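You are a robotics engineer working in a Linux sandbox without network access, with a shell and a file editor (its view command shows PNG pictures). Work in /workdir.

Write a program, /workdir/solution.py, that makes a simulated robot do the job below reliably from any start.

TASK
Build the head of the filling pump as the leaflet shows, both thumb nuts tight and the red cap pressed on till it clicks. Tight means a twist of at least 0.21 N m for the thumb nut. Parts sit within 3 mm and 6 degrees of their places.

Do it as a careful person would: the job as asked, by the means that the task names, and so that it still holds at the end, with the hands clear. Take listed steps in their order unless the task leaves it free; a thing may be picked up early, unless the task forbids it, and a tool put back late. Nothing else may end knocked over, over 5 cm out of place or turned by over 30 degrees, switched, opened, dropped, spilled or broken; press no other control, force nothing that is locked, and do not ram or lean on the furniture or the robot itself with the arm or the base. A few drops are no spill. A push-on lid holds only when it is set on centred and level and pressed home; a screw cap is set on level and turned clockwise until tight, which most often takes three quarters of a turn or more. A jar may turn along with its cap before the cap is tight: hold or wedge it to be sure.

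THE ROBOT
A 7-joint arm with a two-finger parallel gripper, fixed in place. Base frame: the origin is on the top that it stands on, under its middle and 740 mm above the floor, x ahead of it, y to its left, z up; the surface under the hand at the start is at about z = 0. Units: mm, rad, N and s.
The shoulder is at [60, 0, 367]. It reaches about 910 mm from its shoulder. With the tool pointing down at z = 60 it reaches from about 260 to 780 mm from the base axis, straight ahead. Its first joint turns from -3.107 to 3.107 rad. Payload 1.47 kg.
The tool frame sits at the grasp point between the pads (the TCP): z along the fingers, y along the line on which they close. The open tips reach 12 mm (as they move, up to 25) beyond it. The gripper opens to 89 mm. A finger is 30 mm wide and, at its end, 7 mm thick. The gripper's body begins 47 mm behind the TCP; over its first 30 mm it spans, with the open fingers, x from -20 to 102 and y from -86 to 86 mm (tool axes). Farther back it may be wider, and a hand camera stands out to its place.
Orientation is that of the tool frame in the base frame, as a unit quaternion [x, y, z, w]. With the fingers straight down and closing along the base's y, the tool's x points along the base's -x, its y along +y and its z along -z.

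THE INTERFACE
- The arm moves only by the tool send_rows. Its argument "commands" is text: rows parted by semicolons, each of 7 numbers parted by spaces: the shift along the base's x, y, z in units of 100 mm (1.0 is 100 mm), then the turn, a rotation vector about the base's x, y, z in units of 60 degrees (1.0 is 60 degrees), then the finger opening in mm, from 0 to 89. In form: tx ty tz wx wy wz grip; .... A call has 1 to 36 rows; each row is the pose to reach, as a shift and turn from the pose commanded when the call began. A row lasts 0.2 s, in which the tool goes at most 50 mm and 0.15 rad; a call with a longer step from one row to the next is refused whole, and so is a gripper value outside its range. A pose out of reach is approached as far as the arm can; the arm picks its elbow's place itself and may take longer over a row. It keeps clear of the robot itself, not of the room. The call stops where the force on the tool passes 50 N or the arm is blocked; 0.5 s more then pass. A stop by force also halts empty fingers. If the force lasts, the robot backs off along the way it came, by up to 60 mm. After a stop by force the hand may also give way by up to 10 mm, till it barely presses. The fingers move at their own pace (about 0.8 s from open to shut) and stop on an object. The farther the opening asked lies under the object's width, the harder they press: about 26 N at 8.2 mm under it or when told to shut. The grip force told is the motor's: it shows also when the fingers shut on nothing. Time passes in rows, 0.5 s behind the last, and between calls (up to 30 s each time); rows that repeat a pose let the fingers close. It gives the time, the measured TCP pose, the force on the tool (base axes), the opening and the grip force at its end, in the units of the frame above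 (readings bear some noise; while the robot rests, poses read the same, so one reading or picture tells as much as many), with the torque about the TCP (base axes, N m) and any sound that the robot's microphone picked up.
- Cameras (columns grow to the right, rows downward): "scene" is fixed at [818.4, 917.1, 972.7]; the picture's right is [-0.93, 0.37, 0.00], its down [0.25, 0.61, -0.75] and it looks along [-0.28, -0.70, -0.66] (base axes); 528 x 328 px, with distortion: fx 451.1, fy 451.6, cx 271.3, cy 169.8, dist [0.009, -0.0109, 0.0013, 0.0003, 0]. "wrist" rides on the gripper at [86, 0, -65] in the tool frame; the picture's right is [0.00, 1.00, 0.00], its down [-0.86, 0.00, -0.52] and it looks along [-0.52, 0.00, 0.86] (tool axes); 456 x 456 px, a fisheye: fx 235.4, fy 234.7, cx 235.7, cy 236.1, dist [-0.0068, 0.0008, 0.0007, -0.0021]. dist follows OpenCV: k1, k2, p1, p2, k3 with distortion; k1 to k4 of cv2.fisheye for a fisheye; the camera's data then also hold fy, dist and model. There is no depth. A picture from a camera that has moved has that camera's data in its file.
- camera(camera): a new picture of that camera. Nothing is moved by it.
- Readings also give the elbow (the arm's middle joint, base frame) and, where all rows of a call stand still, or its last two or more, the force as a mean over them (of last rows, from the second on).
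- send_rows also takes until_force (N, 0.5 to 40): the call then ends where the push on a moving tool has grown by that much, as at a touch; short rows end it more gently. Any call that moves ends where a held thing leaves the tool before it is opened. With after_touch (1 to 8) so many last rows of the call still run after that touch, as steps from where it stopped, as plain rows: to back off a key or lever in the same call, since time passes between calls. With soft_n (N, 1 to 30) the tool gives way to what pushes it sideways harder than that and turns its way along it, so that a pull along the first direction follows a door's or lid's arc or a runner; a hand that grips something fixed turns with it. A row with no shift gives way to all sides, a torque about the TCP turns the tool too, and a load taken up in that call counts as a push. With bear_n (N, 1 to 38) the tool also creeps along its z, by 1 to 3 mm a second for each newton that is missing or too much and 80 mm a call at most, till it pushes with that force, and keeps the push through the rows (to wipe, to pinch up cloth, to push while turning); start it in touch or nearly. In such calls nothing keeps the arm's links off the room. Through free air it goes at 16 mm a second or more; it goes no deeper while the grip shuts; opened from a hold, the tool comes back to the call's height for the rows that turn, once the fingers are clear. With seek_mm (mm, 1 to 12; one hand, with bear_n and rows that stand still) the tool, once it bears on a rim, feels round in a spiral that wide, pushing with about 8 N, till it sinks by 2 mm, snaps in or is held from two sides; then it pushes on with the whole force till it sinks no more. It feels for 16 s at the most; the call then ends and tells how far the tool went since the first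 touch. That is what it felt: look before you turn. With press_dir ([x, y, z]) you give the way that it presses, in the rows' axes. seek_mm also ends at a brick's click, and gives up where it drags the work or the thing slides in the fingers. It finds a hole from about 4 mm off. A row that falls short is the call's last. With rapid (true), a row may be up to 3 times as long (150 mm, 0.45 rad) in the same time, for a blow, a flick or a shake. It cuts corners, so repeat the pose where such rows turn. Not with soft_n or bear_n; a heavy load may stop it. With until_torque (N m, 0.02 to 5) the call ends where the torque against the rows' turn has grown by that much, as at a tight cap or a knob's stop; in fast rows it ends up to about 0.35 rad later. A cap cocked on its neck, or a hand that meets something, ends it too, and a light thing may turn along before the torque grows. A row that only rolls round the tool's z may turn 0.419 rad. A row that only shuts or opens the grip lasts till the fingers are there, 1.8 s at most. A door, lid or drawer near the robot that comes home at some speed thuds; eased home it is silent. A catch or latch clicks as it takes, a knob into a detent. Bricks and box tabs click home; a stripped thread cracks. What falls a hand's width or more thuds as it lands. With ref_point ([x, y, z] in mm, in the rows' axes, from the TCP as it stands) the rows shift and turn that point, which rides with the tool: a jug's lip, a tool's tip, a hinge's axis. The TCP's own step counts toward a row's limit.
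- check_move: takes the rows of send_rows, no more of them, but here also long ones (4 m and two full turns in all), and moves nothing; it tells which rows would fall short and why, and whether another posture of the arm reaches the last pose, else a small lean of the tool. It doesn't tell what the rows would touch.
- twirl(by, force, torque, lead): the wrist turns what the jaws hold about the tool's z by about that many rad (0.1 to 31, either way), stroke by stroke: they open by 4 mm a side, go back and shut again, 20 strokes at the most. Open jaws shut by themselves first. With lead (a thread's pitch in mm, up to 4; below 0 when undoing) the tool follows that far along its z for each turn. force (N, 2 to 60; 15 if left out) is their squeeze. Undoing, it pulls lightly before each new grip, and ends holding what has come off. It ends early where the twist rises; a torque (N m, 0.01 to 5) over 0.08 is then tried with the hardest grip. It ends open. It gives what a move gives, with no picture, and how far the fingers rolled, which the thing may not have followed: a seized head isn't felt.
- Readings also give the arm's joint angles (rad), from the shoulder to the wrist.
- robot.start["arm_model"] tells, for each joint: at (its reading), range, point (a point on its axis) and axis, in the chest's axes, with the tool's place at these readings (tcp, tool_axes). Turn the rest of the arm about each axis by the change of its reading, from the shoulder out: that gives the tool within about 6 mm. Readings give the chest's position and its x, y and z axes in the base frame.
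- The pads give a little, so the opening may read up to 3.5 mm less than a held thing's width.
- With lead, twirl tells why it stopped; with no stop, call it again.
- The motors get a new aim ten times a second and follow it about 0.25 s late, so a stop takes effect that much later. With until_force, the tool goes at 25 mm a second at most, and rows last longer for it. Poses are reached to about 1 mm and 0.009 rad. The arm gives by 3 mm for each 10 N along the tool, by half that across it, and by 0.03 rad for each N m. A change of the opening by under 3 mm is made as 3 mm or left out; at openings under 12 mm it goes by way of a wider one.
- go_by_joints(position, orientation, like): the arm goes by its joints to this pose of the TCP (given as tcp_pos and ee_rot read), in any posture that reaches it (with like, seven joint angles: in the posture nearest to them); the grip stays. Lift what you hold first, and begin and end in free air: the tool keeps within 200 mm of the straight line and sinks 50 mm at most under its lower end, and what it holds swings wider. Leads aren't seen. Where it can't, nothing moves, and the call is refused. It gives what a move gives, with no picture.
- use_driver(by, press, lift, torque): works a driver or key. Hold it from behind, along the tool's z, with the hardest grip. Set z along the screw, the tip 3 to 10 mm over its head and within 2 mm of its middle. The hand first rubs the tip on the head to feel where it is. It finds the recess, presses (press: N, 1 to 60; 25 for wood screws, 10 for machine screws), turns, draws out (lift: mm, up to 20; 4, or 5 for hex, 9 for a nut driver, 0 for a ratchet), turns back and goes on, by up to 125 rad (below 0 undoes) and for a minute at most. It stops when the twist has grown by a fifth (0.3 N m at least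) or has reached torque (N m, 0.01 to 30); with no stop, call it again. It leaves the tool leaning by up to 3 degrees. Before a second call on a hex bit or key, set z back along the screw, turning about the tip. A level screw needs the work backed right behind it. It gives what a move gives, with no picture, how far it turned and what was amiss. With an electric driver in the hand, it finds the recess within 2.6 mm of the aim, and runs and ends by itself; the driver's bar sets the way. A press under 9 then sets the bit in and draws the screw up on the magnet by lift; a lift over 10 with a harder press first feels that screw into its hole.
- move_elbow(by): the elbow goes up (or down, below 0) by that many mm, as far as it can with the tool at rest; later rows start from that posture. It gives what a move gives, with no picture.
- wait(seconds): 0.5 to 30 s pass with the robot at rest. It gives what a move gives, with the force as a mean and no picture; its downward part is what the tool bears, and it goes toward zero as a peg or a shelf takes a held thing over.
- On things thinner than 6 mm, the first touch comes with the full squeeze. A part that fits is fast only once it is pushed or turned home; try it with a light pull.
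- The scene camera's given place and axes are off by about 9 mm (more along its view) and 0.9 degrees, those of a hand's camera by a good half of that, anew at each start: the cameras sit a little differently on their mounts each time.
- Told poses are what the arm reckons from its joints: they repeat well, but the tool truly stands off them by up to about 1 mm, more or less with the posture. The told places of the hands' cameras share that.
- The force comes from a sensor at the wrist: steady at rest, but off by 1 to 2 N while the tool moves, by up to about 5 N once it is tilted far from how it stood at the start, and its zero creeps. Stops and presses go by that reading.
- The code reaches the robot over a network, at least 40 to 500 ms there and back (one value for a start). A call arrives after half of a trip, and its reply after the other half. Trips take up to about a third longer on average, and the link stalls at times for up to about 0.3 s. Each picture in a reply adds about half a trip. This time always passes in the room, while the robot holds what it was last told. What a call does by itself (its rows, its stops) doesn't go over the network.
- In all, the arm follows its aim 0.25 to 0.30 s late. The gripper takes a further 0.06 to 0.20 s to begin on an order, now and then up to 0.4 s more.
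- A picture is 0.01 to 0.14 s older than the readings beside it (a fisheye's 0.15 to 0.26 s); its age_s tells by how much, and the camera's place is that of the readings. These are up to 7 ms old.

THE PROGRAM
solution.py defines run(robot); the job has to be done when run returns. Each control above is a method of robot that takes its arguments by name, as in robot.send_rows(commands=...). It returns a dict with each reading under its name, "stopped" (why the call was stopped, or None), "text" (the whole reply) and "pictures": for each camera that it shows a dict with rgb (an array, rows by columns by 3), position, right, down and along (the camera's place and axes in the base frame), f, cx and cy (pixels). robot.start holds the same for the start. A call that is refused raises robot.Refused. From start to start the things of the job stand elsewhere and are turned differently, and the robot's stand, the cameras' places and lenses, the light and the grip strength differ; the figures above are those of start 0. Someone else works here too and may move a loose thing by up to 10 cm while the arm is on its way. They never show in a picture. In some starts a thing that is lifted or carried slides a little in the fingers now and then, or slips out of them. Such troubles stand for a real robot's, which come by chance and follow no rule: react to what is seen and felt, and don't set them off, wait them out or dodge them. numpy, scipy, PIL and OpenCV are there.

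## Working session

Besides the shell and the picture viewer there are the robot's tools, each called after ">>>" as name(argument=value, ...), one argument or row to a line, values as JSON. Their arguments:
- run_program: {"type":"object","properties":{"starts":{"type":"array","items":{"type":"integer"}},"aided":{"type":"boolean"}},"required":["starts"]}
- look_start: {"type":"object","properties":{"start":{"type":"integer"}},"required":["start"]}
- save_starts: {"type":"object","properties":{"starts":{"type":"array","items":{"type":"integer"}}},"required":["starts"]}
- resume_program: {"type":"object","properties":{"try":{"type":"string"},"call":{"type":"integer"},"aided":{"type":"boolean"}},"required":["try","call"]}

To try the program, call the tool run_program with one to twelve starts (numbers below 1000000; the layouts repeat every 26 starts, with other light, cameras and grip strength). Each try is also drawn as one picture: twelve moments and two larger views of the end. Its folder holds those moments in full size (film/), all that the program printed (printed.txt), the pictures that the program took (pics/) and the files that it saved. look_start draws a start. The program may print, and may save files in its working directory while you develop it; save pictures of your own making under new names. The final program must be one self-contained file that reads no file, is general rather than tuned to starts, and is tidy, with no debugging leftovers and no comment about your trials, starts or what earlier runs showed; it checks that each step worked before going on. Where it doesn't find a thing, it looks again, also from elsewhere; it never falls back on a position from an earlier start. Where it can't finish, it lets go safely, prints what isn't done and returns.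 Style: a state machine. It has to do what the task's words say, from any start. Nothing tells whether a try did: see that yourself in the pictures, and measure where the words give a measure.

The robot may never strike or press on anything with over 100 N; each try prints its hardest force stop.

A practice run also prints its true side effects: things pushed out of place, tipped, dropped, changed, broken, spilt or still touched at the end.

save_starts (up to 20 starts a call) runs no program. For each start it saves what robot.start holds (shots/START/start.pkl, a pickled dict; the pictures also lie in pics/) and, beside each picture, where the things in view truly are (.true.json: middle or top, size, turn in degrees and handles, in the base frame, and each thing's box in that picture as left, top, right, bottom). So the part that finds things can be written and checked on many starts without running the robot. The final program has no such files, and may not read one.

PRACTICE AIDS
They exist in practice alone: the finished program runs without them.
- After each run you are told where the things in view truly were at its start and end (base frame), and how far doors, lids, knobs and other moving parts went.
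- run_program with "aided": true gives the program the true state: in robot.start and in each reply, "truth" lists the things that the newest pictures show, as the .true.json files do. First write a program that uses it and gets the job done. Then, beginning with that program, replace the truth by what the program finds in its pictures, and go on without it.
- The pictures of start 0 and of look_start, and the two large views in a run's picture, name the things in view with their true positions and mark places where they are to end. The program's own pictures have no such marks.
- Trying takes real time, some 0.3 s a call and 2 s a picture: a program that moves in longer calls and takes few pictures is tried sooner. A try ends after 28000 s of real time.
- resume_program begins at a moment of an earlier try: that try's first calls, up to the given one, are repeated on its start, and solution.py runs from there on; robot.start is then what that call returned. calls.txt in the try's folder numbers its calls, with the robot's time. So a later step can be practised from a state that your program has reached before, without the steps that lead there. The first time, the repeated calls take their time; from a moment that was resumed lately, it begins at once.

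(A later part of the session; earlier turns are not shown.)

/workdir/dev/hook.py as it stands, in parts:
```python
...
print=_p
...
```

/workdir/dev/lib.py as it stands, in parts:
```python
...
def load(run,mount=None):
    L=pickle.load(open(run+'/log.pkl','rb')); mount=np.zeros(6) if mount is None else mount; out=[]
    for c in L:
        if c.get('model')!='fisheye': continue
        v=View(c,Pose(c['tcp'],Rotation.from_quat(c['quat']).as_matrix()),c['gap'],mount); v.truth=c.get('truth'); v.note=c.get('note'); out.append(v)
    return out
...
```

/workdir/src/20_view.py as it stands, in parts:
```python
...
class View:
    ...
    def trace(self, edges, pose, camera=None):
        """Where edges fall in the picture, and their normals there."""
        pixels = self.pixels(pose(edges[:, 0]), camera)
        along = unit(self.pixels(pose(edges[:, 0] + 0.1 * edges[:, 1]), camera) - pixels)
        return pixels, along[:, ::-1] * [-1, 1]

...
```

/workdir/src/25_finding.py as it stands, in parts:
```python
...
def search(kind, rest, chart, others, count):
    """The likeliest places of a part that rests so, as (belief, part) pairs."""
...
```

>>> run_program(
  starts=[52,53,54,55,56,57,58,60,66,67,72,76],
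  aided=true,
)

```text
start 52: the program ran to its end; ended at 380 s after 180 calls; force stops 0; side effects: pump roller is still touched; picture: runs/013_start52/film.png
truly, at the start (base frame, mm): roller pin middle [639.0, 125.0, 26.0], turned -137.0 degrees; pump roller middle [570.0, -76.0, 11.0], turned 112.0 degrees; roller pin middle [610.0, 98.0, 26.0], turned -137.0 degrees; pump roller middle [539.0, 162.0, 11.0], turned 110.0 degrees; roller pin middle [581.0, 71.0, 26.0], turned -137.0 degrees; pump roller middle [556.0, -15.0, 11.0], turned 116.0 degrees; rotor star middle [750.0, 127.0, 9.0], turned -67.0 degrees; curved track middle [104.0, -412.0, 29.0], turned 148.0 degrees; tube guide middle [546.0, 346.0, 21.0], turned -102.0 degrees; pump cover middle [216.0, -177.0, 10.0], turned -123.0 degrees; thumb nut middle [364.0, -270.0, 8.0], turned -100.0 degrees; thumb nut middle [461.0, -116.0, 8.0], turned 168.0 degrees; shaft cap middle [375.0, -431.0, 10.0], turned -14.0 degrees; leaflet middle [709.0, -136.0, 133.0], turned -135.0 degrees
truly, at the end (base frame, mm): roller pin middle [453.0, 3.0, 97.0], turned -135.0 degrees; pump roller middle [421.0, -29.0, 97.0], turned -8.0 degrees; roller pin middle [421.0, -29.0, 97.0], turned 101.0 degrees; pump roller middle [409.0, 15.0, 97.0], turned -130.0 degrees; pump roller middle [555.0, -17.0, 107.0], turned 117.0 degrees; rotor star middle [750.0, 127.0, 9.0], turned -67.0 degrees; curved track middle [104.0, -412.0, 29.0], turned 148.0 degrees; tube guide middle [546.0, 346.0, 21.0], turned -102.0 degrees; pump cover middle [216.0, -177.0, 10.0], turned -123.0 degrees; thumb nut middle [364.0, -270.0, 8.0], turned -100.0 degrees; thumb nut middle [461.0, -116.0, 8.0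], turned 168.0 degrees; shaft cap middle [375.0, -431.0, 10.0], turned -14.0 degrees; pin block middle [610.0, 98.0, 8.0], turned -137.0 degrees; leaflet middle [709.0, -136.0, 133.0], turned -135.0 degrees
180  378 Not done: roller not fitted; rotor star not fitted; curved track not fitted; tube guide not fitted; cover not fitted; thumb nut not fitted; thumb nut not fitted; red cap not fitted | real 1015 cpu 245 | setbacks 6

start 53: the program ran to its end; ended at 824 s after 351 calls; force stops 0; side effects: pump nut is still touched; picture: runs/013_start53/film.png
truly, at the start (base frame, mm): roller pin middle [525.0, 98.0, 26.0], turned -165.0 degrees; pump roller middle [691.0, 171.0, 11.0], turned 49.0 degrees; roller pin middle [486.0, 87.0, 26.0], turned -165.0 degrees; pump roller middle [674.0, 19.0, 11.0], turned -67.0 degrees; roller pin middle [448.0, 77.0, 26.0], turned -165.0 degrees; pump roller middle [762.0, 38.0, 11.0], turned -67.0 degrees; rotor star middle [827.0, 84.0, 9.0], turned -151.0 degrees; curved track middle [164.0, -284.0, 29.0], turned -131.0 degrees; tube guide middle [552.0, -89.0, 21.0], turned 62.0 degrees; pump cover middle [266.0, -349.0, 10.0], turned -134.0 degrees; thumb nut middle [168.0, -98.0, 8.0], turned 136.0 degrees; thumb nut middle [16.0, -230.0, 8.0], turned 39.0 degrees; shaft cap middle [74.0, -420.0, 10.0], turned -114.0 degrees; pin block middle [486.0, 87.0, 8.0], turned -165.0 degrees
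truly, at the end (base frame, mm): pump roller middle [374.0, -91.0, 97.0], turned 67.0 degrees; rotor star middle [388.0, -105.0, 117.0], turned -135.0 degrees; curved track middle [409.0, -125.0, 99.0], turned -135.0 degrees; tube guide middle [347.0, -64.0, 91.0], turned -135.0 degrees; pump cover middle [393.0, -109.0, 138.0], turned 44.0 degrees; thumb nut middle [439.0, -63.0, 142.0], turned 180.0 degrees; thumb nut middle [15.0, -229.0, 103.0], turned 40.0 degrees; shaft cap middle [74.0, -420.0, 10.0], turned -114.0 degrees
351  815 Not done: thumb nut not fitted; red cap not fitted | real 1423 cpu 203 | setbacks 8

start 54: the program ran to its end; ended at 151 s after 92 calls; force stops 0; side effects: pump pin is still touched; picture: runs/013_start54/film.png
truly, at the start (base frame, mm): roller pin middle [541.0, 81.0, 26.0], turned -131.0 degrees; pump roller middle [436.0, -154.0, 11.0], turned 51.0 degrees; roller pin middle [515.0, 50.0, 26.0], turned -131.0 degrees; pump roller middle [467.0, 85.0, 11.0], turned -129.0 degrees; pump roller middle [631.0, 111.0, 11.0], turned 101.0 degrees; rotor star middle [706.0, 68.0, 9.0], turned 81.0 degrees; curved track middle [178.0, -210.0, 29.0], turned -132.0 degrees; tube guide middle [683.0, 227.0, 21.0], turned 130.0 degrees; pump cover middle [244.0, -308.0, 10.0], turned -133.0 degrees; thumb nut middle [-2.0, -161.0, 8.0], turned -142.0 degrees; thumb nut middle [362.0, -213.0, 8.0], turned -25.0 degrees; shaft cap middle [187.0, -437.0, 10.0], turned 4.0 degrees
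truly, at the end (base frame, mm): roller pin middle [541.0, 81.0, 26.0], turned -131.0 degrees; pump roller middle [436.0, -154.0, 11.0], turned 51.0 degrees; roller pin middle [515.0, 50.0, 26.0], turned -131.0 degrees; pump roller middle [467.0, 85.0, 11.0], turned -129.0 degrees; roller pin middle [342.0, -58.0, 103.0], turned -10.0 degrees; pump roller middle [631.0, 111.0, 11.0], turned 101.0 degrees; rotor star middle [706.0, 68.0, 9.0], turned 81.0 degrees; curved track middle [178.0, -210.0, 29.0], turned -132.0 degrees; tube guide middle [683.0, 227.0, 21.0], turned 130.0 degrees; pump cover middle [244.0, -308.0, 10.0], turned -133.0 degrees; thumb nut middle [-2.0, -161.0, 8.0], turned -142.0 degrees; thumb nut middle [362.0, -213.0, 8.0], turned -25.0 degrees; shaft cap middle [187.0, -437.0, 10.0], turned 4.0 degrees; pin block middle [515.0, 50.0, 8.0], turned -131.0 degrees; leaflet middle [507.0, -304.0, 133.0], turned -136.0 degrees
 92  147 Not done: roller pin not fitted; roller pin not fitted; roller pin not fitted; roller not fitted; roller not fitted; roller not fitted; rotor star not fitted; curved track not fitted; tube guide not fitted; cover not fitted; thumb nut not fitted; thumb nut not fitted; red cap not fitted | real 455 cpu 57 | setbacks 6

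start 55: the program ran to its end; ended at 1254 s after 388 calls; force stops 0; side effects: none; picture: runs/013_start55/film.png
truly, at the start (base frame, mm): roller pin middle [431.0, 608.0, 26.0], turned -105.0 degrees; pump roller middle [535.0, 682.0, 11.0], turned 102.0 degrees; roller pin middle [421.0, 570.0, 26.0], turned -105.0 degrees; roller pin middle [411.0, 531.0, 26.0], turned -105.0 degrees; pump roller middle [246.0, 347.0, 11.0], turned 114.0 degrees; rotor star middle [243.0, 686.0, 9.0], turned -87.0 degrees; curved track middle [168.0, 307.0, 29.0], turned -81.0 degrees; tube guide middle [460.0, 728.0, 21.0], turned -40.0 degrees; pump cover middle [550.0, 53.0, 10.0], turned -14.0 degrees; thumb nut middle [205.0, -138.0, 8.0], turned -2.0 degrees; thumb nut middle [373.0, -131.0, 8.0], turned 0.0 degrees; shaft cap middle [298.0, 53.0, 10.0], turned -160.0 degrees
truly, at the end (base frame, mm): roller pin middle [368.0, 373.0, 97.0], turned -102.0 degrees; pump roller middle [329.0, 350.0, 97.0], turned 58.0 degrees; roller pin middle [368.0, 327.0, 97.0], turned 134.0 degrees; pump roller middle [368.0, 328.0, 97.0], turned -35.0 degrees; pump roller middle [368.0, 373.0, 97.0], turned 9.0 degrees; rotor star middle [358.0, 356.0, 117.0], turned 151.0 degrees; curved track middle [378.0, 350.0, 99.0], turned -90.0 degrees; tube guide middle [292.0, 349.0, 91.0], turned -90.0 degrees; pump cover middle [354.0, 349.0, 138.0], turned -90.0 degrees; thumb nut middle [355.0, 284.0, 142.0], turned 62.0 degrees; thumb nut middle [355.0, 416.0, 142.0], turned 62.0 degrees; shaft cap middle [355.0, 350.0, 146.0], turned 179.0 degrees; leaflet middle [633.0, 390.0, 133.0], turned -97.0 degrees; pin block middle [421.0, 570.0, 8.0],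 turned -105.0 degrees
388 1253 The pump head is built. | real 1788 cpu 223 | setbacks 2

start 56: the program ran to its end; ended at 1123 s after 389 calls; force stops 0; side effects: none; picture: runs/013_start56/film.png
truly, at the start (base frame, mm): roller pin middle [612.0, 278.0, 26.0], turned -124.0 degrees; pump roller middle [534.0, 382.0, 11.0], turned 103.0 degrees; roller pin middle [590.0, 244.0, 26.0], turned -124.0 degrees; pump roller middle [523.0, -89.0, 11.0], turned -48.0 degrees; roller pin middle [568.0, 211.0, 26.0], turned -124.0 degrees; pump roller middle [518.0, 161.0, 11.0], turned -37.0 degrees; rotor star middle [722.0, 150.0, 9.0], turned -76.0 degrees; curved track middle [188.0, -398.0, 29.0], turned -37.0 degrees; tube guide middle [387.0, 161.0, 21.0], turned 162.0 degrees; pump cover middle [341.0, -107.0, 10.0], turned -42.0 degrees; thumb nut middle [253.0, -328.0, 8.0], turned -151.0 degrees; thumb nut middle [458.0, -172.0, 8.0], turned 124.0 degrees; shaft cap middle [269.0, -204.0, 10.0], turned 91.0 degrees; pin block middle [590.0, 244.0, 8.0], turned -124.0 degrees
truly, at the end (base frame, mm): roller pin middle [488.0, 39.0, 97.0], turned -135.0 degrees; pump roller middle [444.0, 50.0, 97.0], turned -167.0 degrees; roller pin middle [457.0, 7.0, 97.0], turned 106.0 degrees; pump roller middle [457.0, 7.0, 97.0], turned -108.0 degrees; pump roller middle [489.0, 39.0, 97.0], turned -45.0 degrees; rotor star middle [458.0, 36.0, 117.0], turned -135.0 degrees; curved track middle [479.0, 17.0, 99.0], turned -135.0 degrees; tube guide middle [417.0, 77.0, 91.0], turned -135.0 degrees; pump cover middle [463.0, 32.0, 138.0], turned -135.0 degrees; thumb nut middle [510.0, 79.0, 142.0], turned -105.0 degrees;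 thumb nut middle [416.0, -15.0, 142.0], turned 152.0 degrees; shaft cap middle [463.0, 32.0, 146.0], turned 106.0 degrees; leaflet middle [718.0, -106.0, 133.0], turned -136.0 degrees; pin block middle [591.0, 242.0, 8.0], turned -123.0 degrees
389 1122 The pump head is built. | real 1691 cpu 174 | setbacks 1

start 57: the program ran to its end; ended at 524 s after 215 calls; force stops 0; side effects: none; picture: runs/013_start57/film.png
truly, at the start (base frame, mm): roller pin middle [611.0, 46.0, 26.0], turned -118.0 degrees; pump roller middle [316.0, -5.0, 11.0], turned 150.0 degrees; roller pin middle [592.0, 11.0, 26.0], turned -118.0 degrees; pump roller middle [424.0, 107.0, 11.0], turned -42.0 degrees; roller pin middle [573.0, -24.0, 26.0], turned -118.0 degrees; pump roller middle [526.0, 53.0, 11.0], turned 33.0 degrees; rotor star middle [759.0, 329.0, 9.0], turned 92.0 degrees; curved track middle [206.0, -141.0, 29.0], turned -171.0 degrees; tube guide middle [709.0, 187.0, 21.0], turned -26.0 degrees; pump cover middle [328.0, -290.0, 10.0], turned -152.0 degrees; thumb nut middle [23.0, -241.0, 8.0], turned -176.0 degrees; thumb nut middle [424.0, -461.0, 8.0], turned -150.0 degrees; shaft cap middle [137.0, -311.0, 10.0], turned 158.0 degrees; pin block middle [592.0, 11.0, 8.0], turned -118.0 degrees
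truly, at the end (base frame, mm): pump roller middle [421.0, -99.0, 97.0], turned -105.0 degrees; roller pin middle [409.0, -55.0, 97.0], turned 32.0 degrees; pump roller middle [409.0, -55.0, 97.0], turned 32.0 degrees; roller pin middle [421.0, -100.0, 97.0], turned 121.0 degrees; pump roller middle [453.0, -67.0, 97.0], turned 47.0 degrees; rotor star middle [434.0, -72.0, 117.0], turned 105.0 degrees; curved track middle [206.0, -141.0, 29.0], turned -171.0 degrees; tube guide middle [709.0, 187.0, 21.0], turned -26.0 degrees; pump cover middle [328.0, -290.0, 10.0], turned -152.0 degrees; thumb nut middle [23.0, -241.0, 8.0], turned -176.0 degrees; thumb nut middle [424.0, -461.0, 8.0], turned -150.0 degrees; shaft cap middle [137.0, -311.0, 10.0], turned 158.0 degrees
215  524 Not done: curved track not fitted; tube guide not fitted; cover not fitted; thumb nut not fitted; thumb nut not fitted; red cap not fitted | real 4047 cpu 3085 | setbacks 6

start 58: the program ran to its end; ended at 462 s after 235 calls; force stops 0; side effects: pump guide is still touched; picture: runs/013_start58/film.png
truly, at the start (base frame, mm): roller pin middle [325.0, 307.0, 26.0], turned -74.0 degrees; pump roller middle [426.0, 1.0, 11.0], turned -24.0 degrees; roller pin middle [336.0, 269.0, 26.0], turned -74.0 degrees; pump roller middle [133.0, 576.0, 11.0], turned -52.0 degrees; roller pin middle [347.0, 231.0, 26.0], turned -74.0 degrees; pump roller middle [253.0, 218.0, 11.0], turned -12.0 degrees; rotor star middle [429.0, 367.0, 9.0], turned 129.0 degrees; curved track middle [186.0, -169.0, 29.0], turned -122.0 degrees; tube guide middle [117.0, 290.0, 21.0], turned -44.0 degrees; pump cover middle [376.0, -142.0, 10.0], turned 93.0 degrees; thumb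 nut middle [521.0, -261.0, 8.0], turned -104.0 degrees; thumb nut middle [345.0, -289.0, 8.0], turned -37.0 degrees; shaft cap middle [470.0, -342.0, 10.0], turned -87.0 degrees; leaflet middle [571.0, 62.0, 133.0], turned -92.0 degrees; pin block middle [336.0, 269.0, 8.0], turned -74.0 degrees
truly, at the end (base frame, mm): pump roller middle [279.0, 100.0, 97.0], turned 23.0 degrees; rotor star middle [309.0, 106.0, 117.0], turned 149.0 degrees; curved track middle [328.0, 99.0, 99.0], turned -90.0 degrees; tube guide middle [249.0, 361.0, 191.0], turned -119.0 degrees; pump cover middle [376.0, -142.0, 10.0], turned 93.0 degrees; thumb nut middle [345.0, -289.0, 8.0], turned -37.0 degrees; pin block middle [336.0, 269.0, 8.0], turned -74.0 degrees; leaflet middle [571.0, 62.0, 133.0], turned -92.0 degrees
235  456 Not done: tube guide not fitted; cover not fitted; thumb nut not fitted; thumb nut not fitted; red cap not fitted | real 1111 cpu 187 | setbacks 6

start 60: the program ran to its end; ended at 430 s after 203 calls; force stops 0; side effects: none; picture: runs/013_start60/film.png
truly, at the start (base frame, mm): roller pin middle [632.0, 157.0, 26.0], turned -131.0 degrees; pump roller middle [555.0, -34.0, 11.0], turned -140.0 degrees; roller pin middle [605.0, 127.0, 26.0], turned -131.0 degrees; pump roller middle [596.0, 321.0, 11.0], turned -37.0 degrees; roller pin middle [579.0, 97.0, 26.0], turned -131.0 degrees; pump roller middle [786.0, 94.0, 11.0], turned 83.0 degrees; rotor star middle [492.0, 307.0, 9.0], turned -71.0 degrees; curved track middle [155.0, -180.0, 29.0], turned -158.0 degrees; tube guide middle [690.0, 55.0, 21.0], turned 24.0 degrees; pump cover middle [349.0, -287.0, 10.0], turned -140.0 degrees; thumb nut middle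 [201.0, -416.0, 8.0], turned 7.0 degrees; thumb nut middle [298.0, -420.0, 8.0], turned -1.0 degrees; shaft cap middle [175.0, -334.0, 10.0], turned 104.0 degrees
truly, at the end (base frame, mm): roller pin middle [453.0, -67.0, 97.0], turned -135.0 degrees; pump roller middle [555.0, -34.0, 11.0], turned -140.0 degrees; roller pin middle [421.0, -99.0, 97.0], turned 102.0 degrees; pump roller middle [409.0, -55.0, 97.0], turned 68.0 degrees; roller pin middle [409.0, -56.0, 97.0], turned -1.0 degrees; pump roller middle [421.0, -100.0, 97.0], turned -36.0 degrees; rotor star middle [492.0, 307.0, 9.0], turned -71.0 degrees; curved track middle [155.0, -180.0, 29.0], turned -158.0 degrees; tube guide middle [690.0, 55.0, 21.0], turned 24.0 degrees; pump cover middle [349.0, -287.0, 10.0], turned -140.0 degrees; thumb nut middle [201.0, -416.0, 8.0], turned 7.0 degrees; thumb nut middle [298.0, -420.0, 8.0], turned -1.0 degrees; shaft cap middle [175.0, -334.0, 10.0], turned 104.0 degrees; pin block middle [605.0, 127.0, 8.0], turned -132.0 degrees; leaflet middle [641.0, -270.0, 133.0], turned -138.0 degrees
203  430 Not done: roller not fitted; rotor star not fitted; curved track not fitted; tube guide not fitted; cover not fitted; thumb nut not fitted; thumb nut not fitted; red cap not fitted | real 861 cpu 129 | setbacks 6

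start 66: the program ran to its end; ended at 428 s after 228 calls; force stops 0; side effects: pump guide is still touched; picture: runs/013_start66/film.png
truly, at the start (base frame, mm): roller pin middle [396.0, 296.0, 26.0], turned -91.0 degrees; pump roller middle [481.0, 230.0, 11.0], turned -40.0 degrees; roller pin middle [395.0, 256.0, 26.0], turned -91.0 degrees; pump roller middle [236.0, 420.0, 11.0], turned -37.0 degrees; roller pin middle [395.0, 216.0, 26.0], turned -91.0 degrees; pump roller middle [468.0, 175.0, 11.0], turned -4.0 degrees; rotor star middle [478.0, 350.0, 9.0], turned -78.0 degrees; curved track middle [267.0, -227.0, 29.0], turned -84.0 degrees; tube guide middle [192.0, 295.0, 21.0], turned 93.0 degrees; pump cover middle [416.0, -169.0, 10.0], turned -73.0 degrees; thumb nut middle [154.0, -89.0, 8.0], turned -65.0 degrees; thumb nut middle [485.0, -301.0, 8.0], turned -1.0 degrees; shaft cap middle [582.0, -245.0, 10.0], turned 46.0 degrees; pin block middle [395.0, 256.0, 8.0], turned -91.0 degrees
truly, at the end (base frame, mm): pump roller middle [368.0, 27.0, 97.0], turned -146.0 degrees; pump roller middle [329.0, 49.0, 97.0], turned 82.0 degrees; rotor star middle [348.0, 50.0, 117.0], turned -90.0 degrees; curved track middle [377.0, 50.0, 99.0], turned -90.0 degrees; tube guide middle [364.0, 293.0, 187.0], turned 31.0 degrees; pump cover middle [416.0, -169.0, 10.0], turned -73.0 degrees; thumb nut middle [154.0, -89.0, 8.0], turned -65.0 degrees; thumb nut middle [485.0, -301.0, 8.0], turned -1.0 degrees; shaft cap middle [582.0, -245.0, 10.0], turned 46.0 degrees; pin block middle [398.0, 253.0, 8.0], turned -89.0 degrees; leaflet middle [636.0, 24.0, 133.0], turned -94.0 degrees
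228  421 Not done: tube guide not fitted; cover not fitted; thumb nut not fitted; thumb nut not fitted; red cap not fitted | real 933 cpu 131 | setbacks 6

start 67: the program ran to its end; ended at 577 s after 203 calls; force stops 0; side effects: none; picture: runs/013_start67/film.png
truly, at the start (base frame, mm): roller pin middle [580.0, 113.0, 26.0], turned -99.0 degrees; pump roller middle [719.0, 86.0, 11.0], turned 156.0 degrees; roller pin middle [574.0, 73.0, 26.0], turned -99.0 degrees; pump roller middle [602.0, -89.0, 11.0], turned -151.0 degrees; roller pin middle [568.0, 34.0, 26.0], turned -99.0 degrees; pump roller middle [536.0, -173.0, 11.0], turned -83.0 degrees; rotor star middle [600.0, 250.0, 9.0], turned 69.0 degrees; curved track middle [156.0, -110.0, 29.0], turned -140.0 degrees; tube guide middle [495.0, 201.0, 21.0], turned 126.0 degrees; pump cover middle [310.0, -306.0, 10.0], turned -41.0 degrees; thumb nut middle [100.0, -329.0, 8.0], turned 3.0 degrees; thumb nut middle [42.0, -291.0, 8.0], turned -46.0 degrees; shaft cap middle [210.0, -418.0, 10.0], turned 87.0 degrees; leaflet middle [651.0, -279.0, 133.0], turned -133.0 degrees; pin block middle [574.0, 73.0, 8.0], turned -99.0 degrees
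truly, at the end (base frame, mm): roller pin middle [418.0, -103.0, 97.0], turned -88.0 degrees; pump roller middle [374.0, -91.0, 97.0], turned -69.0 degrees; roller pin middle [374.0, -91.0, 97.0], turned 33.0 degrees; pump roller middle [385.0, -135.0, 97.0], turned 104.0 degrees; roller pin middle [385.0, -135.0, 97.0], turned 151.0 degrees; pump roller middle [418.0, -102.0, 97.0], turned 22.0 degrees; rotor star middle [399.0, -107.0, 117.0], turned 105.0 degrees; curved track middle [156.0, -110.0, 29.0], turned -140.0 degrees; tube guide middle [495.0, 201.0, 21.0], turned 126.0 degrees; pump cover middle [310.0, -306.0, 10.0], turned -41.0 degrees; thumb nut middle [100.0, -329.0, 8.0], turned 3.0 degrees; thumb nut middle [42.0, -291.0, 8.0], turned -46.0 degrees; shaft cap middle [210.0, -418.0, 10.0], turned 87.0 degrees
203  576 Not done: curved track not fitted; tube guide not fitted; cover not fitted; thumb nut not fitted; thumb nut not fitted; red cap not fitted | real 1231 cpu 273 | setbacks 7

start 72: the program ran to its end; ended at 445 s after 249 calls; force stops 0; side effects: pump guide is still touched; picture: runs/013_start72/film.png
truly, at the start (base frame, mm): roller pin middle [311.0, 304.0, 26.0], turned -83.0 degrees; pump roller middle [507.0, 247.0, 11.0], turned 44.0 degrees; roller pin middle [316.0, 264.0, 26.0], turned -83.0 degrees; pump roller middle [390.0, 432.0, 11.0], turned -107.0 degrees; roller pin middle [321.0, 224.0, 26.0], turned -83.0 degrees; pump roller middle [245.0, 360.0, 11.0], turned -50.0 degrees; rotor star middle [321.0, 532.0, 9.0], turned -62.0 degrees; curved track middle [242.0, -129.0, 29.0], turned -76.0 degrees; tube guide middle [424.0, 180.0, 21.0], turned -152.0 degrees; pump cover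 middle [425.0, -198.0, 10.0], turned 75.0 degrees; thumb nut middle [385.0, -420.0, 8.0], turned -85.0 degrees; thumb nut middle [541.0, -347.0, 8.0], turned 25.0 degrees; shaft cap middle [462.0, -338.0, 10.0], turned 11.0 degrees; leaflet middle [644.0, 50.0, 133.0], turned -90.0 degrees; pin block middle [316.0, 264.0, 8.0], turned -83.0 degrees
truly, at the end (base frame, mm): pump roller middle [368.0, 72.0, 97.0], turned 29.0 degrees; pump roller middle [329.0, 49.0, 97.0], turned 13.0 degrees; rotor star middle [348.0, 50.0, 117.0], turned -90.0 degrees; curved track middle [378.0, 50.0, 99.0], turned -90.0 degrees; tube guide middle [497.0, 200.0, 204.0], turned 115.0 degrees; pump cover middle [425.0, -198.0, 10.0], turned 75.0 degrees; thumb nut middle [385.0, -420.0, 8.0], turned -85.0 degrees; thumb nut middle [541.0, -347.0, 8.0], turned 25.0 degrees; shaft cap middle [462.0, -338.0, 10.0], turned 11.0 degrees; leaflet middle [644.0, 50.0, 133.0], turned -90.0 degrees; pin block middle [316.0, 264.0, 8.0], turned -83.0 degrees
249  438 Not done: tube guide not fitted; cover not fitted; thumb nut not fitted; thumb nut not fitted; red cap not fitted | real 1012 cpu 138 | setbacks 7

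start 76: the program ran to its end; ended at 416 s after 236 calls; force stops 0; side effects: pump guide is still touched; picture: runs/013_start76/film.png
truly, at the start (base frame, mm): roller pin middle [360.0, 232.0, 26.0], turned -116.0 degrees; pump roller middle [257.0, 306.0, 11.0], turned 175.0 degrees; roller pin middle [342.0, 196.0, 26.0], turned -116.0 degrees; pump roller middle [532.0, 291.0, 11.0], turned 45.0 degrees; roller pin middle [324.0, 160.0, 26.0], turned -116.0 degrees; pump roller middle [427.0, 103.0, 11.0], turned -129.0 degrees; rotor star middle [439.0, 343.0, 9.0], turned -137.0 degrees; curved track middle [177.0, -253.0, 29.0], turned -90.0 degrees; tube guide middle [188.0, 75.0, 21.0], turned -62.0 degrees; pump cover middle [412.0, -334.0, 10.0], turned -105.0 degrees; thumb nut middle [309.0, -514.0, 8.0], turned 177.0 degrees; thumb nut middle [586.0, -426.0, 8.0], turned -44.0 degrees; shaft cap middle [337.0, -469.0, 10.0], turned 173.0 degrees; leaflet middle [647.0, 11.0, 133.0], turned -92.0 degrees
truly, at the end (base frame, mm): pump roller middle [329.0, -49.0, 97.0], turned 91.0 degrees; pump roller middle [369.0, -73.0, 97.0], turned -60.0 degrees; roller pin middle [329.0, -50.0, 97.0], turned -135.0 degrees; rotor star middle [348.0, -50.0, 117.0], turned -90.0 degrees; curved track middle [378.0, -50.0, 99.0], turned -90.0 degrees; tube guide middle [226.0, 98.0, 122.0], turned -62.0 degrees; pump cover middle [412.0, -334.0, 10.0], turned -105.0 degrees; thumb nut middle [309.0, -514.0, 8.0], turned 177.0 degrees; thumb nut middle [586.0, -426.0, 8.0], turned -44.0 degrees; shaft cap middle [337.0, -469.0, 10.0], turned 173.0 degrees; pin block middle [342.0, 196.0, 8.0], turned -116.0 degrees; leaflet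 middle [647.0, 11.0, 133.0], turned -92.0 degrees
236  405 Not done: tube guide not fitted; cover not fitted; thumb nut not fitted; thumb nut not fitted; red cap not fitted | real 911 cpu 129 | setbacks 6
```

```bash
cd /workdir && cat > dev/sb.sh <<'E'
#!/bin/bash
# setbacks, refusals, slides of runs with a prefix
for d in runs/$1_start*; do echo "## $d $(tail -1 $d/trace.txt | cut -c1-60)"; grep -E "Setback|REFUSED|CRASH|cpu|nowhere|left the tool" $d/trace.txt | cut -c1-${2:-170} | awk '{k=substr($0,10,50); if(k!=p) print; p=k}'; done
E
chmod +x dev/sb.sh; dev/sb.sh 013
cat > dev/slides.py <<'E'
import sys,glob,re
for d in sorted(glob.glob('runs/%s_start*'%sys.argv[1])):
    for l in open(d+'/trace.txt'):
        if ' hold ' in l:
            m=re.search(r"true-est', '\[(.*?)\]', 'tilt', (\d+)",l); dd=re.search(r' d \[(.*?)\]',l)
            v=[abs(float(x)) for x in m.group(1).split()] if m else [99]
            if max(v)>2.2 or int(m.group(2))>2 or max(abs(float(x)) for x in dd.group(1).split())>2: print(d[-7:],l.strip().replace("'",'')[:150])
E
python dev/slides.py 013
```

```text
## runs/013_start52 180  378 Not done: roller not fitted; rotor star not fitted;
 19   32    cpu 38
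116  216    cpu 9
142  267 Setback: no way to take the roller
142  267    cpu 141
153  323 Setback: the roller has gone
178  378 Setback: nowhere to put the roller
## runs/013_start53 351  815 Not done: thumb nut not fitted; red cap not fitted
 21   34    cpu 38
232  408    cpu 12
260  466 Setback: things are not where they were
285  501    cpu 13
291  529   REFUSED go_by_joints it found no way there; nothing moved
291  529 Setback: it found no way there; nothing moved
291  529    cpu 37
327  766    cpu 32
341  815   REFUSED go_by_joints it found no way there; nothing moved
341  815 Setback: it found no way there; nothing moved
343  815   REFUSED go_by_joints it found no way there; nothing moved
343  815 Setback: it found no way there; nothing moved
345  815   REFUSED go_by_joints it found no way there; nothing moved
345  815 Setback: it found no way there; nothing moved
347  815   REFUSED go_by_joints it found no way there; nothing moved
347  815 Setback: it found no way there; nothing moved
349  815   REFUSED go_by_joints it found no way there; nothing moved
349  815 Setback: it found no way there; nothing moved
351  815   REFUSED go_by_joints it found no way there; nothing moved
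351  815 Setback: it found no way there; nothing moved
## runs/013_start54  92  147 Not done: roller pin not fitted; roller pin not fit
 18   29    cpu 39
 87  147 Setback: the roller pin does not go in
 88  147 Setback: no clear way
## runs/013_start55 388 1253 The pump head is built.
 20   41    cpu 37
119  249    cpu 10
268  549    cpu 30
276  599 Setback: the hand did not get to the part: 
317  855    cpu 26
324  900 Setback: the hand did not get to the part: 
327  910    cpu 31
## runs/013_start56 389 1122 The pump head is built.
 19   35    cpu 38
120  239    cpu 12
144  292    cpu 10
181  369    go_by_joints  [650.6 90.6 194.1] F [0.0 -0.1 -0.6] T [-0.010 0.000 0.000] gap 13.6 0.0 the held thing left the tool; the commanded pose is now the  thud  
182  370 Setback: the rotor star slipped out
235  465    cpu 33
## runs/013_start57 215  524 Not done: curved track not fitted; tube guide not f
 19   33    cpu 38
126  230    cpu 9
200  361 Setback: no way to take the curved track
200  361    cpu 601
203  394 Setback: no way to take the curved track
203  394    cpu 580
206  427 Setback: no way to take the curved track
206  427    cpu 551
209  459    cpu 8
209  459 Setback: no way to take the curved track
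209  459    cpu 385
212  491 Setback: no way to take the curved track
212  491    cpu 412
215  524 Setback: no way to take the curved track
215  524    cpu 441
## runs/013_start58 235  456 Not done: tube guide not fitted; cover not fitted; 
 19   33    cpu 39
 19   33    cpu 18
114  226    cpu 13
138  276    cpu 10
213  408    cpu 49
225  456   REFUSED go_by_joints it found no way there; nothing moved
225  456 Setback: it found no way there; nothing moved
227  456   REFUSED go_by_joints it found no way there; nothing moved
227  456 Setback: it found no way there; nothing moved
229  456   REFUSED go_by_joints it found no way there; nothing moved
229  456 Setback: it found no way there; nothing moved
231  456   REFUSED go_by_joints it found no way there; nothing moved
231  456 Setback: it found no way there; nothing moved
233  456   REFUSED go_by_joints it found no way there; nothing moved
233  456 Setback: it found no way there; nothing moved
235  456   REFUSED go_by_joints it found no way there; nothing moved
235  456 Setback: it found no way there; nothing moved
## runs/013_start60 203  430 Not done: roller not fitted; rotor star not fitted;
 19   33    cpu 38
140  262    cpu 8
148  287 Setback: the roller has gone
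151  291    cpu 9
159  317 Setback: the roller has gone
162  321    cpu 9
170  347 Setback: the roller has gone
173  351    cpu 9
181  375 Setback: the roller has gone
184  379    cpu 8
192  403 Setback: the roller has gone
195  406    cpu 8
203  430 Setback: the roller has gone
## runs/013_start66 228  421 Not done: tube guide not fitted; cover not fitted; 
 19   34    cpu 37
 19   34    cpu 15
134  257    cpu 8
205  379    cpu 21
218  421   REFUSED go_by_joints it found no way there; nothing moved
218  421 Setback: it found no way there; nothing moved
220  421   REFUSED go_by_joints it found no way there; nothing moved
220  421 Setback: it found no way there; nothing moved
222  421   REFUSED go_by_joints it found no way there; nothing moved
222  421 Setback: it found no way there; nothing moved
224  421   REFUSED go_by_joints it found no way there; nothing moved
224  421 Setback: it found no way there; nothing moved
226  421   REFUSED go_by_joints it found no way there; nothing moved
226  421 Setback: it found no way there; nothing moved
228  421   REFUSED go_by_joints it found no way there; nothing moved
228  421 Setback: it found no way there; nothing moved
## runs/013_start67 203  576 Not done: curved track not fitted; tube guide not f
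 19   41    cpu 37
119  272 Setback: things are not where they were
188  414 Setback: no way to take the curved track
188  414    cpu 24
191  443 Setback: no way to take the curved track
191  443    cpu 31
194  477 Setback: no way to take the curved track
194  477    cpu 25
197  510 Setback: no way to take the curved track
197  510    cpu 25
200  543 Setback: no way to take the curved track
200  543    cpu 25
203  576 Setback: no way to take the curved track
203  576    cpu 25
## runs/013_start72 249  438 Not done: tube guide not fitted; cover not fitted; 
 20   30    cpu 38
 20   30    cpu 14
176  316 Setback: the rotor star has gone
226  397    cpu 20
239  438   REFUSED go_by_joints it found no way there; nothing moved
239  438 Setback: it found no way there; nothing moved
241  438   REFUSED go_by_joints it found no way there; nothing moved
241  438 Setback: it found no way there; nothing moved
243  438   REFUSED go_by_joints it found no way there; nothing moved
243  438 Setback: it found no way there; nothing moved
245  438   REFUSED go_by_joints it found no way there; nothing moved
245  438 Setback: it found no way there; nothing moved
247  438   REFUSED go_by_joints it found no way there; nothing moved
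247  438 Setback: it found no way there; nothing moved
249  438   REFUSED go_by_joints it found no way there; nothing moved
249  438 Setback: it found no way there; nothing moved
## runs/013_start76 236  405 Not done: tube guide not fitted; cover not fitted; 
 19   33    cpu 37
 19   33    cpu 12
136  238    cpu 8
208  359    cpu 18
226  405   REFUSED go_by_joints it found no way there; nothing moved
226  405 Setback: it found no way there; nothing moved
228  405   REFUSED go_by_joints it found no way there; nothing moved
228  405 Setback: it found no way there; nothing moved
230  405   REFUSED go_by_joints it found no way there; nothing moved
230  405 Setback: it found no way there; nothing moved
232  405   REFUSED go_by_joints it found no way there; nothing moved
232  405 Setback: it found no way there; nothing moved
234  405   REFUSED go_by_joints it found no way there; nothing moved
234  405 Setback: it found no way there; nothing moved
236  405   REFUSED go_by_joints it found no way there; nothing moved
236  405 Setback: it found no way there; nothing moved
start52 178  378    hold roller d [10.73 0.07 -9.63] [0.0 34.9 0.0] b 0.33 (true-est, [-8.4 1.2 9.3], tilt, 0)
start52 179  378    hold roller d [0.32 0.03 0.01] [0.0 0.0 0.0] b 0.35 (true-est, [-8.7 1.2 9.3], tilt, 0)
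start52 180  378    hold roller d [0.05 -0.00 -0.00] [0.0 0.0 0.0] b 0.33 (true-est, [-8.7 1.2 9.3], tilt, 0)
start53 194  343    hold rotor star d [-0.04 -0.36 -0.04] [-0.0 -0.0 0.2] b 0.48 (true-est, [9.0 -6.0 5.6], tilt, 0)
start53 198  350    hold rotor star d [0.57 -0.05 0.01] [0.1 -0.0 -0.1] b 0.45 (true-est, [8.8 -5.6 5.0], tilt, 0)
start53 243  437    hold tube guide d [-0.63 -0.72 0.04] [-0.1 -0.1 0.4] b 0.54 (true-est, [2.5 -0.1 -0.1], tilt, 1)
start54 88  147    hold roller pin d [0.13 0.35 0.01] [-0.1 -0.0 0.0] b 0.12 (true-est, [1.3 -0.1 9.7], tilt, 11)
start54 89  147    hold roller pin d [0.43 0.17 0.01] [-0.0 -0.0 -0.0] b 0.16 (true-est, [0.9 -0.3 9.7], tilt, 11)
start54 90  147    hold roller pin d [0.37 0.06 0.01] [-0.0 -0.0 -0.0] b 0.14 (true-est, [0.5 -0.3 9.6], tilt, 11)
start54 91  147    hold roller pin d [0.11 0.01 0.00] [-0.0 0.0 -0.0] b 0.13 (true-est, [0.4 -0.3 9.6], tilt, 11)
start54 92  147    hold roller pin d [0.30 0.03 0.01] [-0.0 -0.0 0.0] b 0.15 (true-est, [0.1 -0.3 9.6], tilt, 11)
start55 82  180    hold roller pin d [0.09 0.01 0.01] [0.0 0.0 0.0] b 0.41 (true-est, [2.5 0.1 -0.6], tilt, 0)
start56 180  366    hold rotor star d [0.28 0.32 -0.01] [-0.0 -0.0 -0.1] b 0.73 (true-est, [-9.8 5.3 0.8], tilt, 0)
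start56 196  397    hold rotor star d [-0.43 0.22 -0.05] [-0.0 -0.1 -0.1] b 0.74 (true-est, [-8.5 5.2 -0.4], tilt, 0)
start56 200  403    hold rotor star d [0.36 -0.26 -0.02] [0.0 -0.0 -0.4] b 0.68 (true-est, [-9.3 5.3 0.2], tilt, 0)
start56 225  447    hold curved track d [1.71 0.79 6.87] [-0.2 -0.3 -2.7] b 0.74 (true-est, [0.8 -0.7 -0.5], tilt, 0)
start56 250  521    hold tube guide d [-0.28 -0.12 0.07] [0.0 -0.0 0.2] b 0.63 (true-est, [2.4 -0.4 -0.9], tilt, 0)
start57 88  168    hold roller pin d [-0.58 0.37 -0.01] [-0.0 0.0 0.0] b 0.48 (true-est, [2.5 -0.5 0.1], tilt, 0)
start57 187  342    hold rotor star d [-0.06 0.06 -0.05] [0.1 -0.0 -0.1] b 0.61 (true-est, [9.4 5.9 4.9], tilt, 0)
start57 191  347    hold rotor star d [0.77 -0.04 0.02] [0.1 0.0 -0.1] b 0.49 (true-est, [8.6 6.1 5.3], tilt, 0)
start58 199  383    hold curved track d [-2.01 -0.74 -0.13] [0.2 -0.1 1.4] b 0.72 (true-est, [0.7 0.4 -0.6], tilt, 1)
start58 226  456    hold tube guide d [-0.78 0.00 -0.09] [0.1 0.1 0.2] b 0.54 (true-est, [1.7 0.2 0.1], tilt, 25)
start58 228  456    hold tube guide d [-0.21 0.10 -0.05] [0.0 0.1 -0.0] b 0.54 (true-est, [1.4 1.3 -0.3], tilt, 25)
start58 230  456    hold tube guide d [0.04 0.01 -0.04] [0.0 0.1 -0.0] b 0.54 (true-est, [1.4 1.3 -0.3], tilt, 25)
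start58 232  456    hold tube guide d [0.04 -0.00 -0.03] [0.0 0.0 0.0] b 0.55 (true-est, [1.3 1.3 -0.3], tilt, 25)
start58 234  456    hold tube guide d [0.02 -0.00 -0.02] [0.0 0.0 0.0] b 0.55 (true-est, [1.3 1.3 -0.3], tilt, 25)
start66 168  317    hold rotor star d [0.17 0.71 -0.02] [-0.1 -0.0 0.6] b 0.73 (true-est, [-8.2 -6.6 -0.3], tilt, 0)
start66 171  321    hold rotor star d [0.32 0.17 -0.01] [0.0 -0.0 -0.4] b 0.67 (true-est, [-8.8 -6.4 -0.7], tilt, 0)
start66 219  421    hold tube guide d [-0.43 0.32 0.08] [-0.0 -0.1 -0.0] b 0.49 (true-est, [1.5 -0.8 -0.6], tilt, 24)
start66 221  421    hold tube guide d [-0.02 0.05 0.06] [-0.1 -0.1 -0.2] b 0.48 (true-est, [1.5 -0.8 -0.7], tilt, 24)
start66 223  421    hold tube guide d [-0.04 0.02 0.04] [-0.1 -0.1 -0.1] b 0.45 (true-est, [1.5 -0.8 -0.7], tilt, 24)
start66 225  421    hold tube guide d [-0.02 0.01 0.03] [-0.0 -0.0 -0.1] b 0.48 (true-est, [1.5 -0.8 -0.7], tilt, 24)
start66 227  421    hold tube guide d [-0.02 0.00 0.02] [-0.0 -0.0 -0.0] b 0.48 (true-est, [1.6 -0.9 -0.7], tilt, 24)
start67 79  190    hold roller pin d [-0.56 -0.30 -0.03] [-0.0 0.0 0.0] b 0.39 (true-est, [2.7 0.2 -0.4], tilt, 0)
start72 190  337    hold rotor star d [-0.33 -0.19 0.01] [0.0 -0.0 -0.0] b 0.72 (true-est, [-9.6 -6.1 0.3], tilt, 1)
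start72 193  341    hold rotor star d [0.54 -0.07 -0.00] [0.0 -0.1 0.1] b 0.64 (true-est, [-9.5 -6.3 0.3], tilt, 0)
start72 240  438    hold tube guide d [-0.40 0.93 -0.05] [0.1 -0.1 0.5] b 0.50 (true-est, [2.6 0.3 -1.5], tilt, 39)
start72 242  438    hold tube guide d [0.02 0.18 -0.01] [-0.1 -0.0 -0.1] b 0.51 (true-est, [2.6 0.1 -1.5], tilt, 39)
start72 244  438    hold tube guide d [0.04 0.02 -0.02] [-0.1 -0.0 0.0] b 0.53 (true-est, [2.5 0.1 -1.5], tilt, 39)
start72 246  438    hold tube guide d [-0.00 0.00 -0.03] [-0.0 -0.1 -0.1] b 0.52 (true-est, [2.5 0.1 -1.4], tilt, 39)
start72 248  438    hold tube guide d [0.04 0.03 -0.00] [-0.0 -0.0 -0.0] b 0.53 (true-est, [2.5 0.0 -1.4], tilt, 39)
start76 55  114    hold roller pin d [0.37 -0.24 0.02] [0.0 -0.0 -0.0] b 0.43 (true-est, [-2.5 -0.2 0.6], tilt, 0)
start76 148  263    hold roller d [0.56 -0.16 0.02] [-0.0 -0.0 0.0] b 0.48 (true-est, [-2.4 -1.0 -0.3], tilt, 1)
start76 171  299    hold rotor star d [0.31 -0.62 0.04] [0.0 0.0 -0.6] b 0.62 (true-est, [-11.6 -5.3 0.3], tilt, 0)
start76 174  304    hold rotor star d [0.28 0.31 0.01] [-0.0 -0.0 0.8] b 0.66 (true-est, [-11.2 -6.8 0.1], tilt, 0)
```

```bash
cd /workdir && for s in 58 66 72; do sed -n '/== approach 8/,/REFUSED/p' runs/013_start$s/trace.txt | grep -v pic | cut -c1-170 | head -14; done; sed -n '/== approach 11/,/REFUSED/p' runs/013_start53/trace.txt | grep -v pic| cut -c1-170 | head -14;  grep -B8 -m1 REFUSED runs/013_start53/trace.txt | cut -c1-170; sed -n '/== insert 0/,/Setback/p' runs/013_start54/trace.txt | cut -c1-150 | head -16; python -c "
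import pickle
print(pickle.load(open('shots/0/start.pkl','rb'))['arm_model']['range'])"
```

```text
213  408 == approach 8 tcp [354 97 204]
213  408    tube guide [117.1 289.4 21.0] cost 1.51 tilt 10 tips [0.0 -3.3 14.6] w 70 ways 2 q [1.12 -0.03 0.22 2.74 0.17 0.59 0.38]
216  442    follow tube guide True [0.0 0.1 0.0] b 0.75
218  448 == grasp 8 tcp [118 289 32]
219  448    follow tube guide True [0.5 -0.2 -0.0] b 0.56
222  453 == carry 8 tcp [117 289 129]
223  453    hold tube guide d [-0.47 0.42 0.01] [0.2 -0.0 0.6] b 0.49 ('true-est', '[1.3 -0.9 -0.5]', 'tilt', 1)
225  456   REFUSED go_by_joints it found no way there; nothing moved
205  379 == approach 8 tcp [402 48 205]
205  379    tube guide [192.8 293.2 21.0] cost 1.55 tilt 10 tips [0.0 -3.3 14.6] w 70 ways 2 q [1.00 0.01 0.09 2.70 0.29 0.54 0.77]
208  405    follow tube guide True [-0.5 0.6 0.0] b 0.71
210  411 == grasp 8 tcp [192 294 33]
211  411    follow tube guide True [-0.2 -0.8 0.0] b 0.50
215  417 == carry 8 tcp [192 293 128]
216  417    hold tube guide d [-0.77 0.82 -0.01] [0.1 -0.1 0.1] b 0.48 ('true-est', '[1.0 -0.5 -0.1]', 'tilt', 0)
218  421   REFUSED go_by_joints it found no way there; nothing moved
226  397 == approach 8 tcp [404 48 203]
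226  397    tube guide [423.7 179.2 21.0] cost 2.58 tilt 10 tips [-0.0 9.3 21.1] w 70 ways 2 q [0.58 0.18 -0.04 2.47 -0.34 0.53 -1.23]
229  423    follow tube guide True [0.3 -0.5 0.0] b 0.61
231  428 == grasp 8 tcp [418 189 40]
232  428    follow tube guide True [0.3 -0.3 0.0] b 0.60
236  434 == carry 8 tcp [418 190 134]
237  434    hold tube guide d [-0.97 -0.93 1.71] [-0.0 -0.3 0.0] b 0.61 ('true-est', '[2.1 0.3 -1.6]', 'tilt', 0)
238  438    posture off [0.54 0.00 -0.06 2.54 0.74 0.14 -0.63] [0.39 0.00 0.09 2.54 0.75 0.13 -0.64]
239  438   REFUSED go_by_joints it found no way there; nothing moved
327  766 == approach 11 tcp [439 -63 210]
327  766    thumb nut [16.6 -228.9 8.0] cost 1.59 tilt 0 tips [-0.0 6.5 4.0] w 28.5 ways 2 q [-2.24 -0.32 0.64 3.04 0.50 0.41 0.01]
332  803    follow thumb nut True [-0.7 -0.1 0.0] b 0.65
334  808 == grasp 11 tcp [12 -234 29]
335  808    follow thumb nut True [-0.2 -0.1 0.0] b 0.73
339  815 == carry 11 tcp [12 -235 124]
340  815    hold thumb nut d [0.16 0.41 -0.00] [0.0 -0.0 -0.0] b 0.50 ('true-est', '[-0.2 0.0 0.4]', 'tilt', 0)
341  815   REFUSED go_by_joints it found no way there; nothing moved
282  498 == release 9 tcp [365 -80 162]
282  498    ended off goal (housing axes) cover [-0.41 0.64 0.68] ang 0.5 toolx [-0.0 -1.0 -0.0]
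284  501 == verify 9 tcp [365 -80 211]
285  501   pic 59
285  501 == choose 10 tcp [365 -80 211]
285  501    cpu 13
285  501 == approach 10 tcp [365 -80 211]
285  501    thumb nut [168.8 -101.2 8.0] cost 2.51 tilt 0 tips [-0.0 3.5 4.0] w 28.5 ways 2 q [-1.88 -0.16 0.99 2.87 -2.79 -0.38 1.91]
291  529   REFUSED go_by_joints it found no way there; nothing moved
 31   84 == insert 0 tcp [339 -55 225]
 33   86   pic 12
 33   86    hold roller pin d [0.07 0.50 0.01] [-0.0 -0.0 -0.0] b 0.33 ('true-est', '[1.0 -0.1 0.2]', 'tilt', 0)
 37   92    send_rows until=6 soft_=2 [339.5 -55.8 130.0] F [-0.6 0.0 0.5] T [0.000 -0.040 0.000] gap 9.7 27.7 stopped in row 6:    
 38   93    send_rows until=6 soft_=2 [339.6 -55.8 130.0] F [-0.6 0.0 0.7] T [0.010 -0.040 0.000] gap 9.7 27.7 stopped in row 3:    
 43   98    send_rows until=6 soft_=2 [338.9 -54.7 130.1] F [-0.4 -0.5 1.0] T [0.000 -0.030 0.010] gap 9.7 28.0 stopped in row 6:    
 44  100    send_rows until=6 soft_=2 [338.9 -54.7 130.1] F [-0.3 -0.1 0.6] T [0.000 -0.020 0.010] gap 9.7 27.8 stopped in row 3:    
 49  105    send_rows until=6 soft_=2 [340.6 -56.9 130.1] F [-1.2 0.5 0.3] T [-0.010 0.020 0.010] gap 9.7 27.6 stopped in row 6:    
 50  106    send_rows until=6 soft_=2 [340.6 -56.9 130.1] F [-0.9 0.4 0.5] T [-0.010 -0.010 0.010] gap 9.7 29.1 stopped in row 3:    
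 55  111    send_rows until=6 soft_=2 [339.8 -54.9 130.3] F [-0.6 -0.8 0.2] T [-0.030 0.010 0.000] gap 9.9 27.9 stopped in row 6:    
 56  112    send_rows until=6 soft_=2 [339.7 -54.9 130.2] F [-0.6 -0.2 0.4] T [0.000 0.010 0.000] gap 9.9 28.2 stopped in row 3:    
 61  118    send_rows until=6 soft_=2 [338.6 -56.0 130.2] F [0.1 0.2 0.4] T [0.030 -0.070 0.000] gap 9.9 28.1 stopped in row 6:    
 62  119    send_rows until=6 soft_=2 [338.8 -56.0 130.2] F [-0.1 0.3 0.5] T [0.000 -0.070 0.000] gap 9.9 27.5 stopped in row 3:    
 67  124    send_rows until=6 soft_=2 [337.3 -52.9 130.2] F [0.1 0.2 0.6] T [-0.030 -0.060 0.010] gap 9.9 27.6 stopped in row 7:    
 68  126    send_rows until=6 soft_=2 [337.3 -53.0 130.2] F [-0.2 0.2 0.7] T [-0.030 -0.050 0.010] gap 9.9 28.0 stopped in row 3:    
 73  131    send_rows until=6 soft_=2 [341.9 -57.5 130.3] F [-1.4 0.4 0.2] T [-0.040 -0.070 0.010] gap 9.7 28.3 stopped in row 6:    
[[-3.05433, 3.05433], [-2.02458, 2.05949], [-3.05433, 3.05433], [-0.05236, 3.15905], [-3.05433, 3.05433], [-1.65806, 3.10669], [-3.05433, 3.05433]]
```

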